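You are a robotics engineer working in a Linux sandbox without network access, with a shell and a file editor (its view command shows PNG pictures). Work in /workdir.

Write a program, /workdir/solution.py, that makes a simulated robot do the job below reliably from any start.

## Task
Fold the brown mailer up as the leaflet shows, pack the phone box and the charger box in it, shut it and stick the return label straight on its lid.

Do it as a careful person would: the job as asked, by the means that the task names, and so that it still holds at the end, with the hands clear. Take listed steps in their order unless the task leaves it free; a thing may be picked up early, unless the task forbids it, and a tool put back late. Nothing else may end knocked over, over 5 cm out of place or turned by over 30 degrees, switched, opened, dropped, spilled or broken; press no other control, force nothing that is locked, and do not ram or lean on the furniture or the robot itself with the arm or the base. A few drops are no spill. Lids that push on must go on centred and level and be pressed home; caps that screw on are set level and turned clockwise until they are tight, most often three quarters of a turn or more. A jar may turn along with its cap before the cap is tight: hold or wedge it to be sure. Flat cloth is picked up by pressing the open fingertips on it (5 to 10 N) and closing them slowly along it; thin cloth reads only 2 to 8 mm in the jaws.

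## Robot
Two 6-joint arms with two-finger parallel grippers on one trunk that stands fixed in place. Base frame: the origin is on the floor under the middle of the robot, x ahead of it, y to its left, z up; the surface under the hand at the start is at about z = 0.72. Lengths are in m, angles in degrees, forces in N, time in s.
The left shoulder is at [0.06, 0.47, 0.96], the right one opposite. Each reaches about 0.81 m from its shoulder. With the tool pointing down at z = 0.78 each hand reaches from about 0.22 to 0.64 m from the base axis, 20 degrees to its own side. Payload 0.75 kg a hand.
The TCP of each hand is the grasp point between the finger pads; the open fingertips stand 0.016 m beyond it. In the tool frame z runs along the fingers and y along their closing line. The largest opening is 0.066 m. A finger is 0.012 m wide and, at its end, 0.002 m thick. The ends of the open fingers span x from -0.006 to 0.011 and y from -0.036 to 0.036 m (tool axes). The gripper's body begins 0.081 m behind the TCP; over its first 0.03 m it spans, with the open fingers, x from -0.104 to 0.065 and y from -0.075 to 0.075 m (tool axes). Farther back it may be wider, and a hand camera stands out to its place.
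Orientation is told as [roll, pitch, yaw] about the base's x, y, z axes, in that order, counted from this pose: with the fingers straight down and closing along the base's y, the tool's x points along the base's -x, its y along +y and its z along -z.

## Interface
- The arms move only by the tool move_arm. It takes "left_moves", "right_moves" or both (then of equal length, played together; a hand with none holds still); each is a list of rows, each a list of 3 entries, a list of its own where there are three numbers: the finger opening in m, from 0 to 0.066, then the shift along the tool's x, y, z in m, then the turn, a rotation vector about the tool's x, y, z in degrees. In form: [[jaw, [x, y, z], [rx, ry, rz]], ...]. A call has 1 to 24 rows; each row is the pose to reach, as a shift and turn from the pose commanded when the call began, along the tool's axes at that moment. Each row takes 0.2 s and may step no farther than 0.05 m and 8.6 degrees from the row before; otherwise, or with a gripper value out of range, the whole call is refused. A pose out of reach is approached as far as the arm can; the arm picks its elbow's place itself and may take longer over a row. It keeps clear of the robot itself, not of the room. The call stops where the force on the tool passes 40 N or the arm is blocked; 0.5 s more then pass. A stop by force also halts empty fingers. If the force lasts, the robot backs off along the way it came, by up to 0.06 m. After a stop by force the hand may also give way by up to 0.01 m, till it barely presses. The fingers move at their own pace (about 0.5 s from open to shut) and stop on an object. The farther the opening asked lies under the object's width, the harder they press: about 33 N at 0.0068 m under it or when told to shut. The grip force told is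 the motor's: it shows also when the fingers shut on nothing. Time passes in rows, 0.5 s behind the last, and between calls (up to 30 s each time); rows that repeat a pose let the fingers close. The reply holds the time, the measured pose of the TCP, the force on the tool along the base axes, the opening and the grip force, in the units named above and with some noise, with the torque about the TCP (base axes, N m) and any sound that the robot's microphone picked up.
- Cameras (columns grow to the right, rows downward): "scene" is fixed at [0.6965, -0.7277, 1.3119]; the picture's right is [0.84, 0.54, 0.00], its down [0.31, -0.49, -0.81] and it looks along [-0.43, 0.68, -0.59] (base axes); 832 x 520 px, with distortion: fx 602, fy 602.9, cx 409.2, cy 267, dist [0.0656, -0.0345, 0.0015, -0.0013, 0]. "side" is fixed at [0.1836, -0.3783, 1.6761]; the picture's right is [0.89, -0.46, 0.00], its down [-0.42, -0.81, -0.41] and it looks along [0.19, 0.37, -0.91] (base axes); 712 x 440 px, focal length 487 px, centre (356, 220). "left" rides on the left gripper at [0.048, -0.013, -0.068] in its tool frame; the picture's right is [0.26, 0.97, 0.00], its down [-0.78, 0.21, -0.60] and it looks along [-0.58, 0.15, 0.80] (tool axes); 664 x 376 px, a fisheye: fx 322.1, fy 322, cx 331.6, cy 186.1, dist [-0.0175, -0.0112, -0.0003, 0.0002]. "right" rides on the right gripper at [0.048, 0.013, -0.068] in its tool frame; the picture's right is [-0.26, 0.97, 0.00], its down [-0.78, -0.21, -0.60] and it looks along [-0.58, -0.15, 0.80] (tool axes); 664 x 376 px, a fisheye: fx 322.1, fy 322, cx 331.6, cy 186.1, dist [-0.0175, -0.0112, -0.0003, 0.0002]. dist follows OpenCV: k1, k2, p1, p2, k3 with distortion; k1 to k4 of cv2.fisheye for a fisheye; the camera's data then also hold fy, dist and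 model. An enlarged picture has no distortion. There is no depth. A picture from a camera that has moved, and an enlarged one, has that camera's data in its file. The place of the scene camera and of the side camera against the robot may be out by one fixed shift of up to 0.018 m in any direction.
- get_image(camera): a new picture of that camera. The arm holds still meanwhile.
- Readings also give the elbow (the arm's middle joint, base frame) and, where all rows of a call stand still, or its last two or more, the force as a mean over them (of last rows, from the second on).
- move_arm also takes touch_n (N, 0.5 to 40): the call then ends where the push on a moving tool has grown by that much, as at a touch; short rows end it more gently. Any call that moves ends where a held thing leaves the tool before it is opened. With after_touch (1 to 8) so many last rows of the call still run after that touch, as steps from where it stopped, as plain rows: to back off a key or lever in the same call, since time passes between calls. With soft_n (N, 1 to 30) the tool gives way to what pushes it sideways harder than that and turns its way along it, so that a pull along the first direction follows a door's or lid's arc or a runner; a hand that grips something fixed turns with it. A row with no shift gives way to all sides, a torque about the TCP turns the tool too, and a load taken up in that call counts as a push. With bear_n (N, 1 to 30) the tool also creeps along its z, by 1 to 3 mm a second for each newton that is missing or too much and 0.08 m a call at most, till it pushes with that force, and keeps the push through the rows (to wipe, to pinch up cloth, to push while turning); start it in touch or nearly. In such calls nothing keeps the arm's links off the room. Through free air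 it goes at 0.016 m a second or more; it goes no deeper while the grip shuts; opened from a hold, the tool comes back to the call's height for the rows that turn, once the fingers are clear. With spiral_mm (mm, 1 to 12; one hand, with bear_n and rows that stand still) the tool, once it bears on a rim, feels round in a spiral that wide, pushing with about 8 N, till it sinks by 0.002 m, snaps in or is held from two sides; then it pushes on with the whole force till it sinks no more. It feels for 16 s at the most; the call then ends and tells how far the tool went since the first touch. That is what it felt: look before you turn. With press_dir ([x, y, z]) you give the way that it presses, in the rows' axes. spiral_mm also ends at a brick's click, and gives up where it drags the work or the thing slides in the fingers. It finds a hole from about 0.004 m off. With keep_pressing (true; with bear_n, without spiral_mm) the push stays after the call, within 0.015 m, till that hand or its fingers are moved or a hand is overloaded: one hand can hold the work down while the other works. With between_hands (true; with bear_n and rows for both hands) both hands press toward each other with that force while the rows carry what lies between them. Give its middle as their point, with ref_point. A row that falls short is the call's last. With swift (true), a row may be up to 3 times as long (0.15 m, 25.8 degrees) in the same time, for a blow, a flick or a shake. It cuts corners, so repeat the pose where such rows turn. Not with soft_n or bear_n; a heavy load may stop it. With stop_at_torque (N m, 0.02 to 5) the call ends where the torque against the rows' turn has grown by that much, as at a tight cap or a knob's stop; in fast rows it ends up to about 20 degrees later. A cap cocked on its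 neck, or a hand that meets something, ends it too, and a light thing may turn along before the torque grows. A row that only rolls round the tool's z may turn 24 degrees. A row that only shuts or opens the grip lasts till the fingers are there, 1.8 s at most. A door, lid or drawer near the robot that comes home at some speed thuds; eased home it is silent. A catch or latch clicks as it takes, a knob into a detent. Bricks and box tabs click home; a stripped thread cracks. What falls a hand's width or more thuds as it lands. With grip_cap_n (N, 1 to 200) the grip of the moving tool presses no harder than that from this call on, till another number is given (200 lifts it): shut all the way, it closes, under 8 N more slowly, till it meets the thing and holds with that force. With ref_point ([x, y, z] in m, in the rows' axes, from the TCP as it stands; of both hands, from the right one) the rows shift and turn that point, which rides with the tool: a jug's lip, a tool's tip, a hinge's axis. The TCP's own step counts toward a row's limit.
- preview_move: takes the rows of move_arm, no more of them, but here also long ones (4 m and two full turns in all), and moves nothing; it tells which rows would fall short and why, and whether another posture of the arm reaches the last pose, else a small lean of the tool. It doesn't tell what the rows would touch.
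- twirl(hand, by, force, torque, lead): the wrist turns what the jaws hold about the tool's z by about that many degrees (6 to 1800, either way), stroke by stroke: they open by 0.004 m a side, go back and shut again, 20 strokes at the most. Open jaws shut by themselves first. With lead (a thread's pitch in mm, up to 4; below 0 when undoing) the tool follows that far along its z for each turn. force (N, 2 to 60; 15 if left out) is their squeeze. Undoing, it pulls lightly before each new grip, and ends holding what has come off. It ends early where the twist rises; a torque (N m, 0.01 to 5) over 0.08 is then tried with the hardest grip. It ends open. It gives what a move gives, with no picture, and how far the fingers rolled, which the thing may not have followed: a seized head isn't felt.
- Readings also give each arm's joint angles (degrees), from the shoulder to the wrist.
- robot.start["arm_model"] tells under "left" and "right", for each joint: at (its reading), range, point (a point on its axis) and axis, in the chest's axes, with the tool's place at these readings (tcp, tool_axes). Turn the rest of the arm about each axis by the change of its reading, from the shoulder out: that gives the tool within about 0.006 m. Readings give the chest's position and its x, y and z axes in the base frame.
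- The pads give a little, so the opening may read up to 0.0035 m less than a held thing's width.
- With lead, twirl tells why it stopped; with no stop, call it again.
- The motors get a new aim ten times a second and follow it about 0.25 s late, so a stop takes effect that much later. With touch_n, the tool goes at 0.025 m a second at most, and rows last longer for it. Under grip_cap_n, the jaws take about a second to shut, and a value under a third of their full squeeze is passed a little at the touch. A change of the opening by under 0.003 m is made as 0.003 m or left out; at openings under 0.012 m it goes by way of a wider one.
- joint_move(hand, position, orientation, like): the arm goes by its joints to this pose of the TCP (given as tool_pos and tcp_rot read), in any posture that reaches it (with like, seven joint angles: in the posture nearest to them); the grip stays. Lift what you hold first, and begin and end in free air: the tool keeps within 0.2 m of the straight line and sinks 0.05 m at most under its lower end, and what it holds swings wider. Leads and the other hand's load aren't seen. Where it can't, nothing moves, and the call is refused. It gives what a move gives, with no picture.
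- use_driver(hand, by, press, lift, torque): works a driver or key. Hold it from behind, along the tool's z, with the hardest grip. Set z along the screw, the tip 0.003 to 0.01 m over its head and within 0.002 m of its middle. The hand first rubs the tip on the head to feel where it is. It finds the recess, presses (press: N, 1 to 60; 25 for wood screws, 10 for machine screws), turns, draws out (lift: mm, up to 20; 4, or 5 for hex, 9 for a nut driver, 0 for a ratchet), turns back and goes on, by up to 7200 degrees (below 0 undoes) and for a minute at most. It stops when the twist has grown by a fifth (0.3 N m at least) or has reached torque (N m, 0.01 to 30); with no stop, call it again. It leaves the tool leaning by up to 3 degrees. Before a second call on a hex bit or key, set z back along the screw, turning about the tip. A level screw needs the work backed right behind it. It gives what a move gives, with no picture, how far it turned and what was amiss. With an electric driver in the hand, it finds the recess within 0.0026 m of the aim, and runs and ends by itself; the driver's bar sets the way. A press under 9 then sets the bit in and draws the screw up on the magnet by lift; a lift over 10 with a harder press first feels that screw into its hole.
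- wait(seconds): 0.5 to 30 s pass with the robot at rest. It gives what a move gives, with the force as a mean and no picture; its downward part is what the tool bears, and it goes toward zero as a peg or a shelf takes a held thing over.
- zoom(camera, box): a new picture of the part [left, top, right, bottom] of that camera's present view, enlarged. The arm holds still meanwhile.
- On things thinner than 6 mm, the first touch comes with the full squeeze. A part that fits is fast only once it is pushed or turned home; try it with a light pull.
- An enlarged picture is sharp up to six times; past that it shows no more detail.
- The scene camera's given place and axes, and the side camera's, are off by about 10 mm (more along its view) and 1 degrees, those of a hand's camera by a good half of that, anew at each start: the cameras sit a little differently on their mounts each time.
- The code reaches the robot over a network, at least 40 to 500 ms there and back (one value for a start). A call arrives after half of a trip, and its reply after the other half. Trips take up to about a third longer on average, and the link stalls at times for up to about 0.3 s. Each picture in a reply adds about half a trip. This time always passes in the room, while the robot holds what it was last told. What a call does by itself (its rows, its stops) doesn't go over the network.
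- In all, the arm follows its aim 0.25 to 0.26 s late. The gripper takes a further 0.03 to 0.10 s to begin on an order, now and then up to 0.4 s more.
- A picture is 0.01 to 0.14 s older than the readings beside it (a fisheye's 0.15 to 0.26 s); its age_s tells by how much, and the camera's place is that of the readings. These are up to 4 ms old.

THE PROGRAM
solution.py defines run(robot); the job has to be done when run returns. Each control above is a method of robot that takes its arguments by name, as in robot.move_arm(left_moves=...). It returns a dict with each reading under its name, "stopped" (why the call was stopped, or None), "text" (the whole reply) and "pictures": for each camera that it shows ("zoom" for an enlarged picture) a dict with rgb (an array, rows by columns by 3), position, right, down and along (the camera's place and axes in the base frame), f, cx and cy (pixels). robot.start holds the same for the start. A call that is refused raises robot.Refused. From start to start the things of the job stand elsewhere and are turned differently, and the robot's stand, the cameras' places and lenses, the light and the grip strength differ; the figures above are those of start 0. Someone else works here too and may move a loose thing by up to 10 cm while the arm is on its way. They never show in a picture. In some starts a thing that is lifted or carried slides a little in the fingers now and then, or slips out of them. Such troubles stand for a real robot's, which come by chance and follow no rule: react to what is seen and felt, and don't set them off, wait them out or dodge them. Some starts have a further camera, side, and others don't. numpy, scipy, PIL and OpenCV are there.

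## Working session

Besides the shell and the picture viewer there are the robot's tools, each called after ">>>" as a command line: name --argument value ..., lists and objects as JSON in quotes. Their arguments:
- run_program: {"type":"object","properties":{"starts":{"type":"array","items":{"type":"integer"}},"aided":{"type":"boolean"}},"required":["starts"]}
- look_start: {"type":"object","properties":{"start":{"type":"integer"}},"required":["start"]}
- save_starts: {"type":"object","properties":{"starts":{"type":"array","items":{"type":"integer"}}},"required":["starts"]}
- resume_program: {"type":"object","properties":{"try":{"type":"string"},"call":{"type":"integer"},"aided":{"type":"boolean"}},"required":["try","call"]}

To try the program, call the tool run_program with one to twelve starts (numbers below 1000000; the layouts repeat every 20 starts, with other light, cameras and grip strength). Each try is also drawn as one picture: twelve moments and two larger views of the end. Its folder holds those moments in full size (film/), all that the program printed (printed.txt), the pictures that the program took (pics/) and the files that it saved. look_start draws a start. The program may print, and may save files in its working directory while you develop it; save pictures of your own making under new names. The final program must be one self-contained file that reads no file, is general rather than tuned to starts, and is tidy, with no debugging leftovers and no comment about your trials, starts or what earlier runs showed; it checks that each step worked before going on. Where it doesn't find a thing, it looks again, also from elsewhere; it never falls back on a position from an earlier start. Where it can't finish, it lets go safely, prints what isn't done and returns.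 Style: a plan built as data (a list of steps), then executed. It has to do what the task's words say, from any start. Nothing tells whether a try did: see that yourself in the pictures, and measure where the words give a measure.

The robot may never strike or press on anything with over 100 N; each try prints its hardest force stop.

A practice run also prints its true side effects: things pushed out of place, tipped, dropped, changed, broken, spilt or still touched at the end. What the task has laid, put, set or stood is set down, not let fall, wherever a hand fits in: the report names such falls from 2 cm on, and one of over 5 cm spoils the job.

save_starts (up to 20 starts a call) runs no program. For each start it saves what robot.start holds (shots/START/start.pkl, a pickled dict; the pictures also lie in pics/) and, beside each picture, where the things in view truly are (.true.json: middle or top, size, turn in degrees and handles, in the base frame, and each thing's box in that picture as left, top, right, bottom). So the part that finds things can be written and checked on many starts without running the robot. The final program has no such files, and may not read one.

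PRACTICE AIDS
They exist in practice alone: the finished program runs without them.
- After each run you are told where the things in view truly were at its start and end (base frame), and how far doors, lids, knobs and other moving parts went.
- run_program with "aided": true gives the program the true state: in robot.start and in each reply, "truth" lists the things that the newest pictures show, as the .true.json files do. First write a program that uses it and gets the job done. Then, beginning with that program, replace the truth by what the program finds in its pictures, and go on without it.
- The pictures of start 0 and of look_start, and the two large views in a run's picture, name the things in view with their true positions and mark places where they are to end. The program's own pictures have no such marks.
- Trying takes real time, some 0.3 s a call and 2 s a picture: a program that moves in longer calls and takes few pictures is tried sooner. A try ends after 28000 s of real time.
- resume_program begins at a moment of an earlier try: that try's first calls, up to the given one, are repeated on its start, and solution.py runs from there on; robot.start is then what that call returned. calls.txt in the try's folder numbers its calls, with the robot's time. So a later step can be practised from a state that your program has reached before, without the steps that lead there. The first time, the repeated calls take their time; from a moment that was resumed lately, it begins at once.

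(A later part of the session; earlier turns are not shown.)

>>> run_program --starts '[128,111,112,113,114,115,116,117,118,121]' --aided true

```text
start 128: the program ran to its end; ended at 1802 s after 923 calls; force stops 0; side effects: none; picture: runs/105_start128/film.png
truly, at the start (base frame, m): brown mailer middle [0.291, 0.025, 0.721], turned -82.0 degrees; phone box middle [0.619, 0.236, 0.729], turned 107.0 degrees; brown mailer inside top [0.295, 0.026, 0.723], turned -82.0 degrees; charger box middle [0.382, 0.28, 0.729], turned -125.0 degrees; return label middle [0.442, -0.299, 0.795], turned -64.0 degrees; brown mailer left back ear middle [0.358, 0.155, 0.721], turned to 0.0 degrees (shut 90.0, open 0.0); brown mailer left inner wall middle [0.264, 0.216, 0.721], turned to 0.0 degrees (shut 90.0, open 0.0); brown mailer left lid wing middle [0.445, 0.156, 0.721], turned to 0.0 degrees (shut 90.0, open 0.0); brown mailer left wall top middle [0.269, 0.184, 0.721], turned to 0.0 degrees (shut 90.0, open 0.0); brown mailer left outer wall middle [0.273, 0.152, 0.721], turned to -0.0 degrees (shut 90.0, open 0.0); brown mailer right outer wall middle [0.309, -0.102, 0.721], turned to -0.0 degrees (shut 90.0, open 0.0); brown mailer right wall top middle [0.313, -0.134, 0.721], turned to 0.0 degrees (shut 90.0, open 0.0); brown mailer right inner wall middle [0.318, -0.166, 0.721], turned to 0.0 degrees (shut 90.0, open 0.0); brown mailer right back ear middle [0.391, -0.082, 0.721], turned to 0.0 degrees (shut 90.0, open 0.0); brown mailer right front ear middle [0.224, -0.105, 0.721], turned to -0.0 degrees (shut 90.0, open 0.0); brown mailer back wall middle [0.376, 0.037, 0.721], turned to -0.0 degrees (shut 90.0, open 0.0)
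truly, at the end (base frame, m): brown mailer middle [0.402, 0.0, 0.721], turned -88.0 degrees; phone box middle [0.412, 0.001, 0.732], turned 93.0 degrees; brown mailer inside top [0.406, 0.0, 0.723], turned -88.0 degrees; charger box middle [0.404, -0.002, 0.75], turned 92.0 degrees; return label middle [0.403, -0.021, 0.78], turned -89.0 degrees; label feeder middle [0.481, -0.281, 0.757], turned -64.0 degrees; brown mailer right wall top middle [0.406, -0.096, 0.78], turned to 93.2 degrees (shut 90.0, open 0.0); brown mailer left wall top middle [0.399, 0.095, 0.781], turned to 89.1 degrees (shut 90.0, open 0.0); brown mailer right outer wall middle [0.406, -0.099, 0.751], turned to 89.5 degrees (shut 90.0, open 0.0); brown mailer left outer wall middle [0.399, 0.098, 0.751], turned to 89.5 degrees (shut 90.0, open 0.0); brown mailer right lid wing middle [0.406, -0.088, 0.756], turned to 88.9 degrees (shut 90.0, open 0.0); brown mailer right inner wall middle [0.406, -0.092, 0.751], turned to 86.1 degrees (shut 90.0, open 0.0); brown mailer right front ear middle [0.374, -0.097, 0.75], turned to 89.5 degrees (shut 90.0, open 0.0); brown mailer right back ear middle [0.437, -0.094, 0.749], turned to 89.5 degrees (shut 90.0, open 0.0); brown mailer left lid wing middle [0.4, 0.087, 0.757], turned to 88.9 degrees (shut 90.0, open 0.0); brown mailer left inner wall middle [0.399, 0.091, 0.752], turned to 90.2 degrees (shut 90.0, open 0.0)
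truly, parts that move: brown mailer left back ear turns from 90 (shut) to 0 (open) degrees: 0 at the start, -26.4 to 166.8 on the way, 89.5 at the end; brown mailer left inner wall turns from 90 (shut) to 0 (open) degrees: 0 at the start, 0 to 109.4 on the way, 90.2 at the end; brown mailer left lid wing turns from 90 (shut) to 0 (open) degrees: 0 at the start, -0.7 to 95.7 on the way, 88.9 at the end; brown mailer left wall top turns from 90 (shut) to 0 (open) degrees: 0 at the start, -0.4 to 97.1 on the way, 89.1 at the end; brown mailer left outer wall turns from 90 (shut) to 0 (open) degrees: -0 at the start, -0.2 to 90.5 on the way, 89.5 at the end; brown mailer right outer wall turns from 90 (shut) to 0 (open) degrees: -0 at the start, -2.7 to 90.4 on the way, 89.5 at the end; brown mailer right wall top turns from 90 (shut) to 0 (open) degrees: 0 at the start, -0.5 to 97.1 on the way, 93.2 at the end; brown mailer right inner wall turns from 90 (shut) to 0 (open) degrees: 0 at the start, 0 to 119.5 on the way, 86.1 at the end
DONE @ 923
real 1086

start 111: the program ran to its end; ended at 1606 s after 852 calls; force stops 0; side effects: none; picture: runs/105_start111/film.png
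truly, at the start (base frame, m): brown mailer middle [0.331, 0.017, 0.721], turned -72.0 degrees; phone box middle [0.518, 0.291, 0.729], turned -125.0 degrees; brown mailer inside top [0.335, 0.018, 0.723], turned -72.0 degrees; charger box middle [0.395, 0.333, 0.729], turned 93.0 degrees; return label middle [0.491, -0.229, 0.795], turned -101.0 degrees; brown mailer right outer wall middle [0.372, -0.105, 0.721], turned to -0.0 degrees (shut 90.0, open 0.0); brown mailer right front ear middle [0.289, -0.124, 0.721], turned to -0.0 degrees (shut 90.0, open 0.0); brown mailer right wall top middle [0.382, -0.136, 0.721], turned to 0.0 degrees (shut 90.0, open 0.0); brown mailer right inner wall middle [0.392, -0.167, 0.721], turned to 0.0 degrees (shut 90.0, open 0.0); brown mailer right back ear middle [0.45, -0.071, 0.721], turned to 0.0 degrees (shut 90.0, open 0.0); brown mailer front wall middle [0.25, -0.01, 0.721], turned to 0.0 degrees (shut 90.0, open 0.0); brown mailer back wall middle [0.413, 0.044, 0.721], turned to -0.0 degrees (shut 90.0, open 0.0); brown mailer left lid wing middle [0.46, 0.174, 0.721], turned to 0.0 degrees (shut 90.0, open 0.0); brown mailer right lid wing middle [0.528, -0.033, 0.721], turned to 0.0 degrees (shut 90.0, open 0.0); label feeder middle [0.533, -0.237, 0.757], turned -101.0 degrees; brown mailer left back ear middle [0.374, 0.157, 0.721], turned to 0.0 degrees (shut 90.0, open 0.0)
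truly, at the end (base frame, m): brown mailer middle [0.399, 0.007, 0.721], turned -89.0 degrees; phone box middle [0.41, 0.004, 0.732], turned 90.0 degrees; brown mailer inside top [0.403, 0.007, 0.723], turned -89.0 degrees; charger box middle [0.401, 0.01, 0.75], turned 91.0 degrees; return label middle [0.401, -0.014, 0.78], turned -89.0 degrees; brown mailer right wall top middle [0.4, -0.088, 0.78], turned to 93.4 degrees (shut 90.0, open 0.0); brown mailer left wall top middle [0.398, 0.103, 0.78], turned to 91.0 degrees (shut 90.0, open 0.0); label feeder middle [0.533, -0.237, 0.757], turned -101.0 degrees; brown mailer left outer wall middle [0.398, 0.106, 0.751], turned to 89.5 degrees (shut 90.0, open 0.0); brown mailer right outer wall middle [0.4, -0.091, 0.751], turned to 89.5 degrees (shut 90.0, open 0.0); brown mailer right lid wing middle [0.401, -0.08, 0.756], turned to 88.9 degrees (shut 90.0, open 0.0); brown mailer left lid wing middle [0.399, 0.095, 0.757], turned to 88.9 degrees (shut 90.0, open 0.0); brown mailer left inner wall middle [0.398, 0.099, 0.751], turned to 88.4 degrees (shut 90.0, open 0.0); brown mailer right inner wall middle [0.4, -0.084, 0.751], turned to 85.9 degrees (shut 90.0, open 0.0); brown mailer left back ear middle [0.429, 0.103, 0.749], turned to 89.5 degrees (shut 90.0, open 0.0); brown mailer right front ear middle [0.368, -0.088, 0.75], turned to 89.5 degrees (shut 90.0, open 0.0)
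truly, parts that move: brown mailer right outer wall turns from 90 (shut) to 0 (open) degrees: -0 at the start, -3.6 to 90.4 on the way, 89.5 at the end; brown mailer right front ear turns from 90 (shut) to 0 (open) degrees: -0 at the start, -28.9 to 167.5 on the way, 89.5 at the end; brown mailer right wall top turns from 90 (shut) to 0 (open) degrees: 0 at the start, -0.1 to 97.5 on the way, 93.4 at the end; brown mailer right inner wall turns from 90 (shut) to 0 (open) degrees: 0 at the start, 0 to 108.9 on the way, 85.9 at the end; brown mailer right back ear turns from 90 (shut) to 0 (open) degrees: 0 at the start, -20.2 to 152.9 on the way, 89.5 at the end; brown mailer front wall turns from 90 (shut) to 0 (open) degrees: 0 at the start, 0 to 147.4 on the way, 89.2 at the end; brown mailer back wall turns from 90 (shut) to 0 (open) degrees: -0 at the start, -0.1 to 144.9 on the way, 91.2 at the end; brown mailer left lid wing turns from 90 (shut) to 0 (open) degrees: 0 at the start, -0.5 to 94.8 on the way, 88.9 at the end
DONE @ 852
real 1021

start 112: the program ran to its end; ended at 1552 s after 855 calls; force stops 0; side effects: none; picture: runs/105_start112/film.png
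truly, at the start (base frame, m): brown mailer middle [0.328, -0.021, 0.721], turned -113.0 degrees; phone box middle [0.571, 0.211, 0.729], turned 33.0 degrees; brown mailer inside top [0.331, -0.022, 0.723], turned -113.0 degrees; charger box middle [0.436, 0.253, 0.729], turned -24.0 degrees; return label middle [0.437, -0.337, 0.795], turned -107.0 degrees; brown mailer right back ear middle [0.358, -0.164, 0.721], turned to 0.0 degrees (shut 90.0, open 0.0); brown mailer right lid wing middle [0.442, -0.188, 0.721], turned to 0.0 degrees (shut 90.0, open 0.0); brown mailer left inner wall middle [0.404, 0.157, 0.721], turned to 0.0 degrees (shut 90.0, open 0.0); brown mailer left wall top middle [0.392, 0.127, 0.721], turned to 0.0 degrees (shut 90.0, open 0.0); brown mailer right outer wall middle [0.277, -0.138, 0.721], turned to -0.0 degrees (shut 90.0, open 0.0); brown mailer right wall top middle [0.264, -0.169, 0.721], turned to 0.0 degrees (shut 90.0, open 0.0); brown mailer left front ear middle [0.298, 0.123, 0.721], turned to -0.0 degrees (shut 90.0, open 0.0); brown mailer left outer wall middle [0.379, 0.097, 0.721], turned to -0.0 degrees (shut 90.0, open 0.0); brown mailer right inner wall middle [0.251, -0.198, 0.721], turned to 0.0 degrees (shut 90.0, open 0.0); label feeder middle [0.478, -0.349, 0.757], turned -107.0 degrees; brown mailer back wall middle [0.407, -0.055, 0.721], turned to -0.0 degrees (shut 90.0, open 0.0)
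truly, at the end (base frame, m): brown mailer middle [0.407, 0.002, 0.721], turned -88.0 degrees; phone box middle [0.417, 0.003, 0.732], turned -89.0 degrees; brown mailer inside top [0.411, 0.002, 0.723], turned -88.0 degrees; charger box middle [0.405, 0.005, 0.75], turned -87.0 degrees; return label middle [0.409, -0.021, 0.78], turned -88.0 degrees; label feeder middle [0.478, -0.349, 0.757], turned -107.0 degrees; brown mailer right wall top middle [0.41, -0.093, 0.78], turned to 91.6 degrees (shut 90.0, open 0.0); brown mailer left wall top middle [0.404, 0.097, 0.78], turned to 92.9 degrees (shut 90.0, open 0.0); brown mailer right outer wall middle [0.41, -0.096, 0.751], turned to 89.5 degrees (shut 90.0, open 0.0); brown mailer left outer wall middle [0.404, 0.101, 0.751], turned to 89.5 degrees (shut 90.0, open 0.0); brown mailer right lid wing middle [0.41, -0.085, 0.756], turned to 88.8 degrees (shut 90.0, open 0.0); brown mailer right inner wall middle [0.409, -0.089, 0.751], turned to 87.8 degrees (shut 90.0, open 0.0); brown mailer right front ear middle [0.378, -0.094, 0.75], turned to 89.5 degrees (shut 90.0, open 0.0); brown mailer right back ear middle [0.44, -0.092, 0.749], turned to 89.5 degrees (shut 90.0, open 0.0); brown mailer left lid wing middle [0.404, 0.09, 0.757], turned to 88.9 degrees (shut 90.0, open 0.0); brown mailer left inner wall middle [0.404, 0.094, 0.751], turned to 86.4 degrees (shut 90.0, open 0.0)
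truly, parts that move: brown mailer right back ear turns from 90 (shut) to 0 (open) degrees: 0 at the start, -27.5 to 153.9 on the way, 89.5 at the end; brown mailer right lid wing turns from 90 (shut) to 0 (open) degrees: 0 at the start, 0 to 95.7 on the way, 88.8 at the end; brown mailer left inner wall turns from 90 (shut) to 0 (open) degrees: 0 at the start, 0 to 110.1 on the way, 86.4 at the end; brown mailer left wall top turns from 90 (shut) to 0 (open) degrees: 0 at the start, -0.4 to 96.9 on the way, 92.9 at the end; brown mailer right outer wall turns from 90 (shut) to 0 (open) degrees: -0 at the start, -0.2 to 90.4 on the way, 89.5 at the end; brown mailer right wall top turns from 90 (shut) to 0 (open) degrees: 0 at the start, -0.1 to 97.7 on the way, 91.6 at the end; brown mailer left front ear turns from 90 (shut) to 0 (open) degrees: -0 at the start, -27 to 166.4 on the way, 89.5 at the end; brown mailer left outer wall turns from 90 (shut) to 0 (open) degrees: -0 at the start, -4 to 90.5 on the way, 89.5 at the end
DONE @ 855
real 1002

start 113: the program ran to its end; ended at 1811 s after 1044 calls; force stops 0; side effects: none; picture: runs/105_start113/film.png
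truly, at the start (base frame, m): brown mailer middle [0.252, 0.106, 0.721], turned -96.0 degrees; phone box middle [0.562, 0.277, 0.729], turned 36.0 degrees; brown mailer inside top [0.256, 0.106, 0.723], turned -96.0 degrees; charger box middle [0.413, 0.336, 0.729], turned -155.0 degrees; return label middle [0.358, -0.243, 0.795], turned -94.0 degrees; brown mailer right outer wall middle [0.239, -0.021, 0.721], turned to -0.0 degrees (shut 90.0, open 0.0); brown mailer right back ear middle [0.324, -0.021, 0.721], turned to 0.0 degrees (shut 90.0, open 0.0); brown mailer right wall top middle [0.236, -0.054, 0.721], turned to 0.0 degrees (shut 90.0, open 0.0); brown mailer right inner wall middle [0.233, -0.086, 0.721], turned to 0.0 degrees (shut 90.0, open 0.0); brown mailer right front ear middle [0.156, -0.005, 0.721], turned to -0.0 degrees (shut 90.0, open 0.0); brown mailer back wall middle [0.337, 0.098, 0.721], turned to -0.0 degrees (shut 90.0, open 0.0); brown mailer right lid wing middle [0.412, -0.018, 0.721], turned to 0.0 degrees (shut 90.0, open 0.0); brown mailer left inner wall middle [0.27, 0.299, 0.721], turned to 0.0 degrees (shut 90.0, open 0.0); brown mailer left back ear middle [0.347, 0.218, 0.721], turned to 0.0 degrees (shut 90.0, open 0.0); brown mailer left lid wing middle [0.432, 0.198, 0.721], turned to 0.0 degrees (shut 90.0, open 0.0); brown mailer left wall top middle [0.267, 0.266, 0.721], turned to 0.0 degrees (shut 90.0, open 0.0)
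truly, at the end (base frame, m): brown mailer middle [0.362, 0.087, 0.721], turned -88.0 degrees; phone box middle [0.374, 0.085, 0.732], turned -87.0 degrees; brown mailer inside top [0.366, 0.087, 0.723], turned -88.0 degrees; charger box middle [0.364, 0.088, 0.75], turned 94.0 degrees; return label middle [0.364, 0.068, 0.78], turned -85.0 degrees; label feeder middle [0.4, -0.245, 0.757], turned -94.0 degrees; brown mailer left wall top middle [0.359, 0.182, 0.781], turned to 89.8 degrees (shut 90.0, open 0.0); brown mailer right wall top middle [0.366, -0.008, 0.78], turned to 90.5 degrees (shut 90.0, open 0.0); brown mailer left outer wall middle [0.359, 0.185, 0.751], turned to 89.5 degrees (shut 90.0, open 0.0); brown mailer right outer wall middle [0.366, -0.011, 0.751], turned to 89.5 degrees (shut 90.0, open 0.0); brown mailer left lid wing middle [0.36, 0.174, 0.757], turned to 88.9 degrees (shut 90.0, open 0.0); brown mailer left inner wall middle [0.359, 0.178, 0.752], turned to 89.6 degrees (shut 90.0, open 0.0); brown mailer left front ear middle [0.327, 0.181, 0.75], turned to 89.5 degrees (shut 90.0, open 0.0); brown mailer left back ear middle [0.39, 0.183, 0.749], turned to 89.5 degrees (shut 90.0, open 0.0); brown mailer right lid wing middle [0.366, 0.0, 0.756], turned to 88.9 degrees (shut 90.0, open 0.0); brown mailer right front ear middle [0.334, -0.009, 0.75], turned to 89.5 degrees (shut 90.0, open 0.0)
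truly, parts that move: brown mailer right outer wall turns from 90 (shut) to 0 (open) degrees: -0 at the start, -5 to 90.4 on the way, 89.5 at the end; brown mailer right back ear turns from 90 (shut) to 0 (open) degrees: 0 at the start, -24.3 to 152.8 on the way, 89.5 at the end; brown mailer right wall top turns from 90 (shut) to 0 (open) degrees: 0 at the start, -0.4 to 97.4 on the way, 90.5 at the end; brown mailer right inner wall turns from 90 (shut) to 0 (open) degrees: 0 at the start, -0.1 to 105.5 on the way, 88.8 at the end; brown mailer right front ear turns from 90 (shut) to 0 (open) degrees: -0 at the start, -32.5 to 163 on the way, 89.5 at the end; brown mailer back wall turns from 90 (shut) to 0 (open) degrees: -0 at the start, -0.2 to 146.4 on the way, 90.9 at the end; brown mailer right lid wing turns from 90 (shut) to 0 (open) degrees: 0 at the start, 0 to 96.1 on the way, 88.9 at the end; brown mailer left inner wall turns from 90 (shut) to 0 (open) degrees: 0 at the start, 0 to 111.8 on the way, 89.6 at the end
While trying to pack the charger box: the charger box has moved
DONE @ 1044
real 1141

start 114: the program ran to its end; ended at 1889 s after 983 calls; force stops 0; side effects: none; picture: runs/105_start114/film.png
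truly, at the start (base frame, m): brown mailer middle [0.276, 0.034, 0.721], turned -64.0 degrees; phone box middle [0.5, 0.26, 0.729], turned 172.0 degrees; brown mailer inside top [0.279, 0.036, 0.723], turned -64.0 degrees; charger box middle [0.534, 0.361, 0.729], turned -98.0 degrees; return label middle [0.308, -0.256, 0.795], turned -99.0 degrees; brown mailer right outer wall middle [0.332, -0.081, 0.721], turned to -0.0 degrees (shut 90.0, open 0.0); brown mailer left lid wing middle [0.381, 0.207, 0.721], turned to 0.0 degrees (shut 90.0, open 0.0); brown mailer right back ear middle [0.405, -0.036, 0.721], turned to 0.0 degrees (shut 90.0, open 0.0); brown mailer right wall top middle [0.347, -0.11, 0.721], turned to 0.0 degrees (shut 90.0, open 0.0); brown mailer right inner wall middle [0.361, -0.139, 0.721], turned to 0.0 degrees (shut 90.0, open 0.0); brown mailer right front ear middle [0.253, -0.111, 0.721], turned to -0.0 degrees (shut 90.0, open 0.0); brown mailer back wall middle [0.353, 0.072, 0.721], turned to -0.0 degrees (shut 90.0, open 0.0); brown mailer left back ear middle [0.298, 0.179, 0.721], turned to 0.0 degrees (shut 90.0, open 0.0); brown mailer right lid wing middle [0.477, 0.013, 0.721], turned to 0.0 degrees (shut 90.0, open 0.0); brown mailer front wall middle [0.199, -0.004, 0.721], turned to 0.0 degrees (shut 90.0, open 0.0); brown mailer tuck flap middle [0.501, 0.145, 0.721], turned to -0.0 degrees (shut 90.0, open 0.0)
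truly, at the end (base frame, m): brown mailer middle [0.411, 0.021, 0.721], turned -72.0 degrees; phone box middle [0.422, 0.023, 0.732], turned 108.0 degrees; charger box middle [0.413, 0.021, 0.75], turned 108.0 degrees; return label middle [0.415, -0.001, 0.78], turned -69.0 degrees; label feeder middle [0.351, -0.263, 0.757], turned -99.0 degrees; brown mailer right wall top middle [0.441, -0.069, 0.78], turned to 93.7 degrees (shut 90.0, open 0.0); brown mailer left wall top middle [0.382, 0.112, 0.781], turned to 88.9 degrees (shut 90.0, open 0.0); brown mailer right outer wall middle [0.442, -0.073, 0.751], turned to 89.5 degrees (shut 90.0, open 0.0); brown mailer right front ear middle [0.41, -0.079, 0.75], turned to 89.5 degrees (shut 90.0, open 0.0); brown mailer left outer wall middle [0.381, 0.115, 0.751], turned to 89.5 degrees (shut 90.0, open 0.0); brown mailer right lid wing middle [0.439, -0.062, 0.756], turned to 88.9 degrees (shut 90.0, open 0.0); brown mailer left back ear middle [0.412, 0.121, 0.749], turned to 89.5 degrees (shut 90.0, open 0.0); brown mailer right inner wall middle [0.439, -0.066, 0.751], turned to 85.6 degrees (shut 90.0, open 0.0); brown mailer left lid wing middle [0.385, 0.104, 0.757], turned to 88.9 degrees (shut 90.0, open 0.0); brown mailer left inner wall middle [0.383, 0.108, 0.752], turned to 90.4 degrees (shut 90.0, open 0.0); brown mailer right back ear middle [0.47, -0.06, 0.749], turned to 89.5 degrees (shut 90.0, open 0.0)
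truly, parts that move: brown mailer right outer wall turns from 90 (shut) to 0 (open) degrees: -0 at the start, -4.2 to 90.4 on the way, 89.5 at the end; brown mailer left lid wing turns from 90 (shut) to 0 (open) degrees: 0 at the start, -0.2 to 94.6 on the way, 88.9 at the end; brown mailer right back ear turns from 90 (shut) to 0 (open) degrees: 0 at the start, -12.4 to 172 on the way, 89.5 at the end; brown mailer right wall top turns from 90 (shut) to 0 (open) degrees: 0 at the start, -0.3 to 94.9 on the way, 93.7 at the end; brown mailer right inner wall turns from 90 (shut) to 0 (open) degrees: 0 at the start, 0 to 110.2 on the way, 85.6 at the end; brown mailer right front ear turns from 90 (shut) to 0 (open) degrees: -0 at the start, -22.3 to 165.5 on the way, 89.5 at the end; brown mailer back wall turns from 90 (shut) to 0 (open) degrees: -0 at the start, -0.1 to 142 on the way, 90.9 at the end; brown mailer left back ear turns from 90 (shut) to 0 (open) degrees: 0 at the start, -26.1 to 172 on the way, 89.5 at the end
DONE @ 983
real 1144

start 115: the program ran to its end; ended at 1462 s after 862 calls; force stops 0; side effects: none; picture: runs/105_start115/film.png
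truly, at the start (base frame, m): brown mailer middle [0.336, 0.006, 0.721], turned -94.0 degrees; phone box middle [0.584, 0.256, 0.729], turned -5.0 degrees; brown mailer inside top [0.34, 0.006, 0.723], turned -94.0 degrees; charger box middle [0.393, 0.279, 0.729], turned -71.0 degrees; return label middle [0.501, -0.293, 0.795], turned -61.0 degrees; brown mailer left inner wall middle [0.348, 0.199, 0.721], turned to 0.0 degrees (shut 90.0, open 0.0); brown mailer left wall top middle [0.346, 0.167, 0.721], turned to 0.0 degrees (shut 90.0, open 0.0); brown mailer left back ear middle [0.428, 0.12, 0.721], turned to 0.0 degrees (shut 90.0, open 0.0); brown mailer left outer wall middle [0.344, 0.134, 0.721], turned to -0.0 degrees (shut 90.0, open 0.0); brown mailer right outer wall middle [0.327, -0.122, 0.721], turned to -0.0 degrees (shut 90.0, open 0.0); brown mailer right wall top middle [0.325, -0.154, 0.721], turned to 0.0 degrees (shut 90.0, open 0.0); brown mailer right back ear middle [0.413, -0.119, 0.721], turned to 0.0 degrees (shut 90.0, open 0.0); brown mailer right inner wall middle [0.323, -0.187, 0.721], turned to 0.0 degrees (shut 90.0, open 0.0); brown mailer right front ear middle [0.244, -0.108, 0.721], turned to -0.0 degrees (shut 90.0, open 0.0); brown mailer left lid wing middle [0.514, 0.103, 0.721], turned to 0.0 degrees (shut 90.0, open 0.0); brown mailer left front ear middle [0.259, 0.131, 0.721], turned to -0.0 degrees (shut 90.0, open 0.0)
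truly, at the end (base frame, m): brown mailer middle [0.41, 0.007, 0.721], turned -91.0 degrees; phone box middle [0.421, 0.009, 0.732], turned -91.0 degrees; charger box middle [0.41, 0.01, 0.75], turned -91.0 degrees; return label middle [0.409, -0.015, 0.78], turned -90.0 degrees; brown mailer right wall top middle [0.408, -0.088, 0.78], turned to 93.6 degrees (shut 90.0, open 0.0); brown mailer left wall top middle [0.411, 0.103, 0.781], turned to 88.4 degrees (shut 90.0, open 0.0); label feeder middle [0.539, -0.272, 0.757], turned -61.0 degrees; brown mailer right outer wall middle [0.408, -0.091, 0.751], turned to 89.5 degrees (shut 90.0, open 0.0); brown mailer left outer wall middle [0.411, 0.106, 0.751], turned to 89.5 degrees (shut 90.0, open 0.0); brown mailer right lid wing middle [0.409, -0.08, 0.756], turned to 88.9 degrees (shut 90.0, open 0.0); brown mailer right inner wall middle [0.408, -0.084, 0.751], turned to 85.7 degrees (shut 90.0, open 0.0); brown mailer right front ear middle [0.376, -0.087, 0.75], turned to 89.5 degrees (shut 90.0, open 0.0); brown mailer left lid wing middle [0.412, 0.095, 0.757], turned to 88.9 degrees (shut 90.0, open 0.0); brown mailer left inner wall middle [0.411, 0.099, 0.752], turned to 90.9 degrees (shut 90.0, open 0.0); brown mailer left back ear middle [0.442, 0.102, 0.749], turned to 89.5 degrees (shut 90.0, open 0.0); brown mailer left front ear middle [0.379, 0.103, 0.75], turned to 89.5 degrees (shut 90.0, open 0.0)
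truly, parts that move: brown mailer left inner wall turns from 90 (shut) to 0 (open) degrees: 0 at the start, 0 to 110.2 on the way, 90.9 at the end; brown mailer left wall top turns from 90 (shut) to 0 (open) degrees: 0 at the start, -0.4 to 97.7 on the way, 88.4 at the end; brown mailer left back ear turns from 90 (shut) to 0 (open) degrees: 0 at the start, -20.1 to 167.3 on the way, 89.5 at the end; brown mailer left outer wall turns from 90 (shut) to 0 (open) degrees: -0 at the start, -3.2 to 90.5 on the way, 89.5 at the end; brown mailer right outer wall turns from 90 (shut) to 0 (open) degrees: -0 at the start, -0.2 to 90.4 on the way, 89.5 at the end; brown mailer right wall top turns from 90 (shut) to 0 (open) degrees: 0 at the start, -0.2 to 98 on the way, 93.6 at the end; brown mailer right back ear turns from 90 (shut) to 0 (open) degrees: 0 at the start, -29 to 167.6 on the way, 89.5 at the end; brown mailer right inner wall turns from 90 (shut) to 0 (open) degrees: 0 at the start, -0.1 to 108.3 on the way, 85.7 at the end
DONE @ 862
real 972

start 116: the program ran to its end; ended at 1410 s after 805 calls; force stops 0; side effects: none; picture: runs/105_start116/film.png
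truly, at the start (base frame, m): brown mailer middle [0.332, 0.109, 0.721], turned -75.0 degrees; phone box middle [0.606, 0.345, 0.729], turned 110.0 degrees; brown mailer inside top [0.336, 0.11, 0.723], turned -75.0 degrees; charger box middle [0.371, 0.387, 0.729], turned 49.0 degrees; return label middle [0.522, -0.174, 0.795], turned -90.0 degrees; brown mailer left lid wing middle [0.47, 0.258, 0.721], turned to 0.0 degrees (shut 90.0, open 0.0); brown mailer right front ear middle [0.28, -0.028, 0.721], turned to -0.0 degrees (shut 90.0, open 0.0); brown mailer left back ear middle [0.384, 0.247, 0.721], turned to 0.0 degrees (shut 90.0, open 0.0); brown mailer right outer wall middle [0.364, -0.015, 0.721], turned to -0.0 degrees (shut 90.0, open 0.0); brown mailer right wall top middle [0.373, -0.046, 0.721], turned to 0.0 degrees (shut 90.0, open 0.0); brown mailer front wall middle [0.249, 0.088, 0.721], turned to 0.0 degrees (shut 90.0, open 0.0); brown mailer right inner wall middle [0.381, -0.078, 0.721], turned to 0.0 degrees (shut 90.0, open 0.0); brown mailer left inner wall middle [0.283, 0.296, 0.721], turned to 0.0 degrees (shut 90.0, open 0.0); brown mailer left wall top middle [0.291, 0.265, 0.721], turned to 0.0 degrees (shut 90.0, open 0.0); brown mailer right back ear middle [0.444, 0.015, 0.721], turned to 0.0 degrees (shut 90.0, open 0.0); brown mailer left outer wall middle [0.3, 0.233, 0.721], turned to -0.0 degrees (shut 90.0, open 0.0)
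truly, at the end (base frame, m): brown mailer middle [0.406, 0.0, 0.721], turned -90.0 degrees; phone box middle [0.416, 0.0, 0.732], turned 91.0 degrees; charger box middle [0.406, 0.001, 0.75], turned -89.0 degrees; return label middle [0.408, -0.022, 0.781], turned -91.0 degrees; silver charging socket middle [0.405, -0.305, 0.722], turned -90.0 degrees; brown mailer left wall top middle [0.405, 0.095, 0.781], turned to 89.2 degrees (shut 90.0, open 0.0); brown mailer right wall top middle [0.406, -0.096, 0.78], turned to 94.8 degrees (shut 90.0, open 0.0); blue battery cover middle [0.325, -0.31, 0.724], turned -90.0 degrees; white display middle [0.475, -0.33, 0.722], turned -90.0 degrees; red earpiece middle [0.405, -0.355, 0.722], turned -90.0 degrees; brown mailer left outer wall middle [0.405, 0.098, 0.751], turned to 89.5 degrees (shut 90.0, open 0.0); brown mailer right outer wall middle [0.406, -0.099, 0.751], turned to 89.6 degrees (shut 90.0, open 0.0); brown mailer left lid wing middle [0.405, 0.087, 0.757], turned to 88.9 degrees (shut 90.0, open 0.0); brown mailer left inner wall middle [0.405, 0.091, 0.752], turned to 90.2 degrees (shut 90.0, open 0.0); brown mailer right lid wing middle [0.407, -0.088, 0.756], turned to 88.6 degrees (shut 90.0, open 0.0); brown mailer left back ear middle [0.436, 0.095, 0.749], turned to 89.5 degrees (shut 90.0, open 0.0)
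truly, parts that move: brown mailer left lid wing turns from 90 (shut) to 0 (open) degrees: 0 at the start, -1.3 to 95.5 on the way, 88.9 at the end; brown mailer right front ear turns from 90 (shut) to 0 (open) degrees: -0 at the start, -27.9 to 164 on the way, 89.5 at the end; brown mailer left back ear turns from 90 (shut) to 0 (open) degrees: 0 at the start, -28.1 to 172 on the way, 89.5 at the end; brown mailer right outer wall turns from 90 (shut) to 0 (open) degrees: -0 at the start, -6.1 to 90.4 on the way, 89.6 at the end; brown mailer right wall top turns from 90 (shut) to 0 (open) degrees: 0 at the start, -0.5 to 97.6 on the way, 94.8 at the end; brown mailer front wall turns from 90 (shut) to 0 (open) degrees: 0 at the start, 0 to 146.8 on the way, 89.2 at the end; brown mailer right inner wall turns from 90 (shut) to 0 (open) degrees: 0 at the start, -0.1 to 110.1 on the way, 84.8 at the end; brown mailer left inner wall turns from 90 (shut) to 0 (open) degrees: 0 at the start, 0 to 120 on the way, 90.2 at the end
DONE @ 805
real 962

start 117: the program ran to its end; ended at 1825 s after 1096 calls; force stops 0; side effects: none; picture: runs/105_start117/film.png
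truly, at the start (base frame, m): brown mailer middle [0.313, -0.054, 0.721], turned -59.0 degrees; phone box middle [0.5, 0.194, 0.729], turned -15.0 degrees; brown mailer inside top [0.317, -0.052, 0.723], turned -59.0 degrees; charger box middle [0.374, 0.24, 0.729], turned 17.0 degrees; return label middle [0.381, -0.337, 0.795], turned -67.0 degrees; brown mailer right wall top middle [0.395, -0.192, 0.722], turned to -0.0 degrees (shut 90.0, open 0.0); brown mailer right outer wall middle [0.379, -0.164, 0.722], turned to 0.0 degrees (shut 90.0, open 0.0); brown mailer right inner wall middle [0.412, -0.22, 0.722], turned to -0.0 degrees (shut 90.0, open 0.0); label feeder middle [0.42, -0.32, 0.757], turned -67.0 degrees; brown mailer right back ear middle [0.447, -0.114, 0.722], turned to 0.0 degrees (shut 90.0, open 0.0); brown mailer right front ear middle [0.302, -0.2, 0.721], turned to -0.0 degrees (shut 90.0, open 0.0); brown mailer left back ear middle [0.325, 0.093, 0.722], turned to 0.0 degrees (shut 90.0, open 0.0); brown mailer right lid wing middle [0.516, -0.06, 0.721], turned to 0.0 degrees (shut 90.0, open 0.0); brown mailer back wall middle [0.387, -0.01, 0.721], turned to -0.0 degrees (shut 90.0, open 0.0); brown mailer left lid wing middle [0.405, 0.127, 0.722], turned to 0.0 degrees (shut 90.0, open 0.0); brown mailer front wall middle [0.24, -0.097, 0.721], turned to -0.0 degrees (shut 90.0, open 0.0)
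truly, at the end (base frame, m): brown mailer middle [0.413, -0.003, 0.721], turned -90.0 degrees; phone box middle [0.423, -0.004, 0.732], turned -90.0 degrees; brown mailer inside top [0.417, -0.003, 0.723], turned -90.0 degrees; charger box middle [0.414, -0.002, 0.75], turned -89.0 degrees; return label middle [0.414, -0.025, 0.78], turned -89.0 degrees; label feeder middle [0.42, -0.32, 0.757], turned -67.0 degrees; brown mailer left wall top middle [0.412, 0.092, 0.78], turned to 91.7 degrees (shut 90.0, open 0.0); brown mailer right wall top middle [0.413, -0.098, 0.78], turned to 93.7 degrees (shut 90.0, open 0.0); brown mailer left outer wall middle [0.412, 0.096, 0.751], turned to 89.5 degrees (shut 90.0, open 0.0); brown mailer right outer wall middle [0.413, -0.101, 0.751], turned to 89.6 degrees (shut 90.0, open 0.0); brown mailer left lid wing middle [0.413, 0.084, 0.757], turned to 88.9 degrees (shut 90.0, open 0.0); brown mailer left inner wall middle [0.412, 0.088, 0.751], turned to 87.6 degrees (shut 90.0, open 0.0); brown mailer left back ear middle [0.443, 0.092, 0.749], turned to 89.5 degrees (shut 90.0, open 0.0); brown mailer right lid wing middle [0.414, -0.09, 0.756], turned to 88.9 degrees (shut 90.0, open 0.0); brown mailer left front ear middle [0.381, 0.092, 0.75], turned to 89.5 degrees (shut 90.0, open 0.0); brown mailer right inner wall middle [0.413, -0.094, 0.751], turned to 85.6 degrees (shut 90.0, open 0.0)
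truly, parts that move: brown mailer right wall top turns from 90 (shut) to 0 (open) degrees: -0 at the start, -1.3 to 97.7 on the way, 93.7 at the end; brown mailer right outer wall turns from 90 (shut) to 0 (open) degrees: 0 at the start, -1.2 to 90.5 on the way, 89.6 at the end; brown mailer right inner wall turns from 90 (shut) to 0 (open) degrees: -0 at the start, -0 to 115.2 on the way, 85.6 at the end; brown mailer right back ear turns from 90 (shut) to 0 (open) degrees: 0 at the start, -19.4 to 167.4 on the way, 89.5 at the end; brown mailer right front ear turns from 90 (shut) to 0 (open) degrees: -0 at the start, -27.6 to 166.3 on the way, 89.6 at the end; brown mailer left back ear turns from 90 (shut) to 0 (open) degrees: 0 at the start, -24.3 to 154.9 on the way, 89.5 at the end; brown mailer right lid wing turns from 90 (shut) to 0 (open) degrees: 0 at the start, -0.8 to 96.2 on the way, 88.9 at the end; brown mailer back wall turns from 90 (shut) to 0 (open) degrees: -0 at the start, -0.1 to 91.3 on the way, 91.1 at the end
While trying to pack the phone box: the left hand does not hold what it should
DONE @ 1096
real 1177

start 118: the program ran to its end; ended at 1764 s after 959 calls; force stops 0; side effects: none; picture: runs/105_start118/film.png
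truly, at the start (base frame, m): brown mailer middle [0.306, -0.139, 0.721], turned -88.0 degrees; phone box middle [0.481, 0.152, 0.729], turned 87.0 degrees; brown mailer inside top [0.31, -0.139, 0.723], turned -88.0 degrees; charger box middle [0.335, 0.189, 0.729], turned -64.0 degrees; return label middle [0.397, -0.373, 0.795], turned -86.0 degrees; label feeder middle [0.44, -0.37, 0.757], turned -86.0 degrees; brown mailer right back ear middle [0.395, -0.256, 0.721], turned to 0.0 degrees (shut 90.0, open 0.0); brown mailer right inner wall middle [0.312, -0.332, 0.721], turned to 0.0 degrees (shut 90.0, open 0.0); brown mailer right wall top middle [0.311, -0.3, 0.721], turned to 0.0 degrees (shut 90.0, open 0.0); brown mailer right outer wall middle [0.31, -0.267, 0.721], turned to -0.0 degrees (shut 90.0, open 0.0); brown mailer left inner wall middle [0.3, 0.054, 0.721], turned to 0.0 degrees (shut 90.0, open 0.0); brown mailer right lid wing middle [0.481, -0.243, 0.721], turned to 0.0 degrees (shut 90.0, open 0.0); brown mailer left wall top middle [0.301, 0.021, 0.721], turned to 0.0 degrees (shut 90.0, open 0.0); brown mailer left back ear middle [0.387, -0.017, 0.721], turned to 0.0 degrees (shut 90.0, open 0.0); brown mailer left outer wall middle [0.302, -0.011, 0.721], turned to -0.0 degrees (shut 90.0, open 0.0); brown mailer right front ear middle [0.225, -0.262, 0.721], turned to -0.0 degrees (shut 90.0, open 0.0)
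truly, at the end (base frame, m): brown mailer middle [0.411, -0.005, 0.721], turned -88.0 degrees; phone box middle [0.422, 0.001, 0.732], turned 93.0 degrees; brown mailer inside top [0.415, -0.005, 0.723], turned -88.0 degrees; charger box middle [0.411, -0.002, 0.75], turned -89.0 degrees; return label middle [0.416, -0.027, 0.78], turned -88.0 degrees; label feeder middle [0.44, -0.37, 0.757], turned -86.0 degrees; brown mailer left wall top middle [0.407, 0.09, 0.781], turned to 89.9 degrees (shut 90.0, open 0.0); brown mailer right wall top middle [0.415, -0.1, 0.78], turned to 92.7 degrees (shut 90.0, open 0.0); brown mailer left outer wall middle [0.407, 0.093, 0.751], turned to 89.5 degrees (shut 90.0, open 0.0); brown mailer right outer wall middle [0.415, -0.103, 0.751], turned to 89.5 degrees (shut 90.0, open 0.0); brown mailer left lid wing middle [0.408, 0.082, 0.757], turned to 88.9 degrees (shut 90.0, open 0.0); brown mailer left inner wall middle [0.408, 0.086, 0.752], turned to 89.4 degrees (shut 90.0, open 0.0); brown mailer left front ear middle [0.376, 0.089, 0.75], turned to 89.5 degrees (shut 90.0, open 0.0); brown mailer left back ear middle [0.438, 0.091, 0.749], turned to 89.5 degrees (shut 90.0, open 0.0); brown mailer right lid wing middle [0.416, -0.092, 0.756], turned to 88.9 degrees (shut 90.0, open 0.0); brown mailer right front ear middle [0.383, -0.101, 0.75], turned to 89.5 degrees (shut 90.0, open 0.0)
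truly, parts that move: brown mailer right back ear turns from 90 (shut) to 0 (open) degrees: 0 at the start, -27.3 to 153.8 on the way, 89.5 at the end; brown mailer right inner wall turns from 90 (shut) to 0 (open) degrees: 0 at the start, 0 to 107.8 on the way, 86.6 at the end; brown mailer right wall top turns from 90 (shut) to 0 (open) degrees: 0 at the start, -0.1 to 96.9 on the way, 92.7 at the end; brown mailer right outer wall turns from 90 (shut) to 0 (open) degrees: -0 at the start, -0.2 to 90.4 on the way, 89.5 at the end; brown mailer left inner wall turns from 90 (shut) to 0 (open) degrees: 0 at the start, 0 to 110.2 on the way, 89.4 at the end; brown mailer right lid wing turns from 90 (shut) to 0 (open) degrees: 0 at the start, -0.1 to 95.2 on the way, 88.9 at the end; brown mailer left wall top turns from 90 (shut) to 0 (open) degrees: 0 at the start, -0.1 to 97.4 on the way, 89.9 at the end; brown mailer left back ear turns from 90 (shut) to 0 (open) degrees: 0 at the start, -21 to 157 on the way, 89.5 at the end
DONE @ 959
real 1100

start 121: the program ran to its end; ended at 1608 s after 943 calls; force stops 0; side effects: none; picture: runs/105_start121/film.png
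truly, at the start (base frame, m): brown mailer middle [0.282, -0.057, 0.721], turned -65.0 degrees; phone box middle [0.543, 0.196, 0.729], turned -96.0 degrees; brown mailer inside top [0.286, -0.056, 0.723], turned -65.0 degrees; charger box middle [0.353, 0.224, 0.729], turned -21.0 degrees; return label middle [0.373, -0.357, 0.795], turned -66.0 degrees; brown mailer left lid wing middle [0.392, 0.113, 0.721], turned to 0.0 degrees (shut 90.0, open 0.0); brown mailer left back ear middle [0.309, 0.087, 0.721], turned to 0.0 degrees (shut 90.0, open 0.0); brown mailer lid middle [0.437, 0.014, 0.721], turned to -0.0 degrees (shut 90.0, open 0.0); brown mailer left inner wall middle [0.201, 0.118, 0.721], turned to 0.0 degrees (shut 90.0, open 0.0); brown mailer left wall top middle [0.215, 0.089, 0.721], turned to 0.0 degrees (shut 90.0, open 0.0); brown mailer left outer wall middle [0.228, 0.059, 0.721], turned to -0.0 degrees (shut 90.0, open 0.0); brown mailer tuck flap middle [0.51, 0.048, 0.721], turned to -0.0 degrees (shut 90.0, open 0.0); brown mailer right outer wall middle [0.335, -0.173, 0.721], turned to -0.0 degrees (shut 90.0, open 0.0); brown mailer back wall middle [0.36, -0.021, 0.721], turned to -0.0 degrees (shut 90.0, open 0.0); brown mailer right wall top middle [0.349, -0.203, 0.721], turned to 0.0 degrees (shut 90.0, open 0.0); brown mailer right back ear middle [0.409, -0.131, 0.721], turned to 0.0 degrees (shut 90.0, open 0.0)
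truly, at the end (base frame, m): brown mailer middle [0.401, 0.008, 0.721], turned -81.0 degrees; phone box middle [0.412, 0.009, 0.732], turned -81.0 degrees; brown mailer inside top [0.405, 0.008, 0.723], turned -81.0 degrees; charger box middle [0.402, 0.01, 0.75], turned -79.0 degrees; return label middle [0.408, -0.016, 0.78], turned -82.0 degrees; label feeder middle [0.412, -0.34, 0.757], turned -66.0 degrees; brown mailer left wall top middle [0.387, 0.102, 0.781], turned to 89.2 degrees (shut 90.0, open 0.0); brown mailer right wall top middle [0.416, -0.086, 0.78], turned to 93.7 degrees (shut 90.0, open 0.0); brown mailer left outer wall middle [0.386, 0.105, 0.751], turned to 89.5 degrees (shut 90.0, open 0.0); brown mailer right outer wall middle [0.417, -0.09, 0.751], turned to 89.5 degrees (shut 90.0, open 0.0); brown mailer left lid wing middle [0.388, 0.094, 0.757], turned to 88.9 degrees (shut 90.0, open 0.0); brown mailer left inner wall middle [0.387, 0.098, 0.752], turned to 90.1 degrees (shut 90.0, open 0.0); brown mailer left back ear middle [0.417, 0.106, 0.749], turned to 89.5 degrees (shut 90.0, open 0.0); brown mailer right lid wing middle [0.415, -0.079, 0.756], turned to 88.9 degrees (shut 90.0, open 0.0); brown mailer right inner wall middle [0.415, -0.083, 0.751], turned to 85.6 degrees (shut 90.0, open 0.0); brown mailer right back ear middle [0.447, -0.082, 0.749], turned to 89.5 degrees (shut 90.0, open 0.0)
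truly, parts that move: brown mailer left lid wing turns from 90 (shut) to 0 (open) degrees: 0 at the start, -1.2 to 97.1 on the way, 88.9 at the end; brown mailer left back ear turns from 90 (shut) to 0 (open) degrees: 0 at the start, -27.5 to 172 on the way, 89.5 at the end; brown mailer lid turns from 90 (shut) to 0 (open) degrees: -0 at the start, -5.9 to 91.3 on the way, 91.3 at the end; brown mailer left inner wall turns from 90 (shut) to 0 (open) degrees: 0 at the start, 0 to 110.1 on the way, 90.1 at the end; brown mailer left wall top turns from 90 (shut) to 0 (open) degrees: 0 at the start, -0.1 to 96.9 on the way, 89.2 at the end; brown mailer left outer wall turns from 90 (shut) to 0 (open) degrees: -0 at the start, -0.2 to 90.5 on the way, 89.5 at the end; brown mailer tuck flap turns from 90 (shut) to 0 (open) degrees: -0 at the start, -1.1 to 120.1 on the way, 88.3 at the end; brown mailer right outer wall turns from 90 (shut) to 0 (open) degrees: -0 at the start, -2.6 to 90.4 on the way, 89.5 at the end
DONE @ 943
real 1052
```

View /workdir/runs/105_start114/film.png

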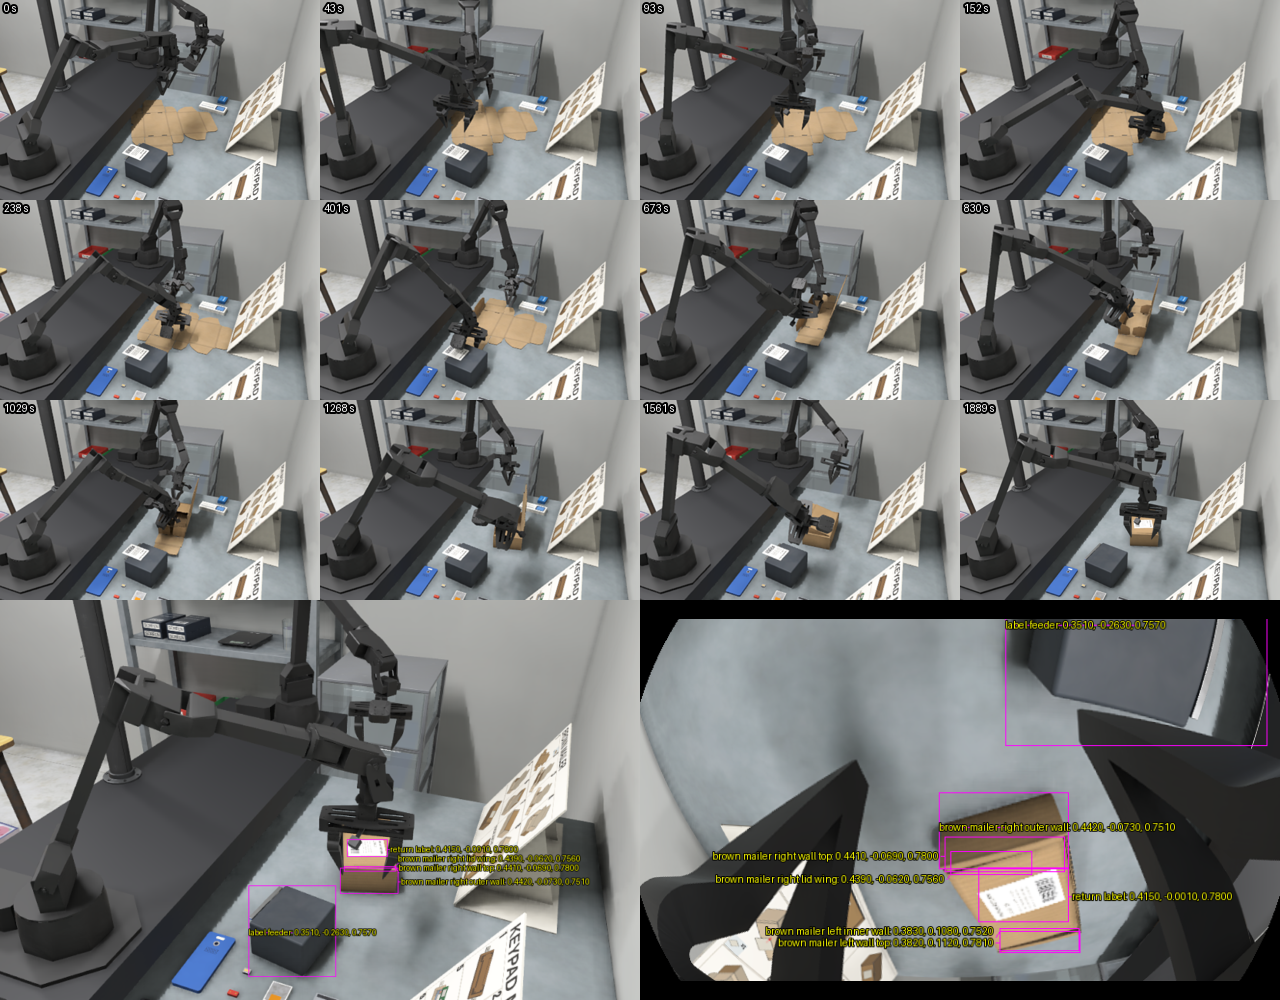

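```bash
cd /workdir/runs; for s in 128 111 112 113 114 115 116 117 118 121; do echo "== $s"; grep -E "hold |skew|While|FAILED|search" 105_start$s/trace.txt | cut -c1-150; done
```

```text
== 128
    skew None
    hold [15.   0.   3.3] [25.1 -6.8 -1.6]
    skew 1.5974642535609433
    skew 0.8945073220022266
== 111
    skew None
    hold [0. 0. 0.] [ 0.5  1.3 -5.3]
    skew 2.824506458430136
    skew -1.7323944878270368
== 112
    skew None
    hold [0. 0. 0.] [ 0.2  1.6 -3.8]
    skew 2.7569009462571614
    skew 2.45690094625715
== 113
While trying to pack the charger box: the charger box has moved
    skew None
    hold [75.   0.  16.7] [76.6 -2.2 14.7]
    skew 4.318732990352572
    skew -0.14845133670070254
== 114
    skew None
    hold [90.  0. 20.] [92.3  2.3 17.3]
    skew 4.608309214516595
    skew 4.465069765733887
== 115
    skew None
    hold [0. 0. 0.] [ 0.1  1.5 -1.2]
    skew 1.459717482776
    skew 2.462393624254929
== 116
    skew None
    hold [0. 0. 0.] [-2.3  3.1 -5.6]
    skew 0.9353514193857677
    skew 1.0921119706030709
== 117
While trying to pack the phone box: the left hand does not hold what it should
    skew None
    hold [0. 0. 0.] [ 0.3  3.1 -0.3]
    skew 2.5512678732195297
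    skew 2.5245064584301247
== 118
    skew None
    hold [0. 0. 0.] [-0.8  2.5 -2.4]
    skew 1.870141258611966
    skew 2.0269018098292975
== 121
    skew None
    hold [45.  0. 10.] [44.   1.3  7. ]
    skew 1.2835219660067025
    skew 1.386759687645167
```

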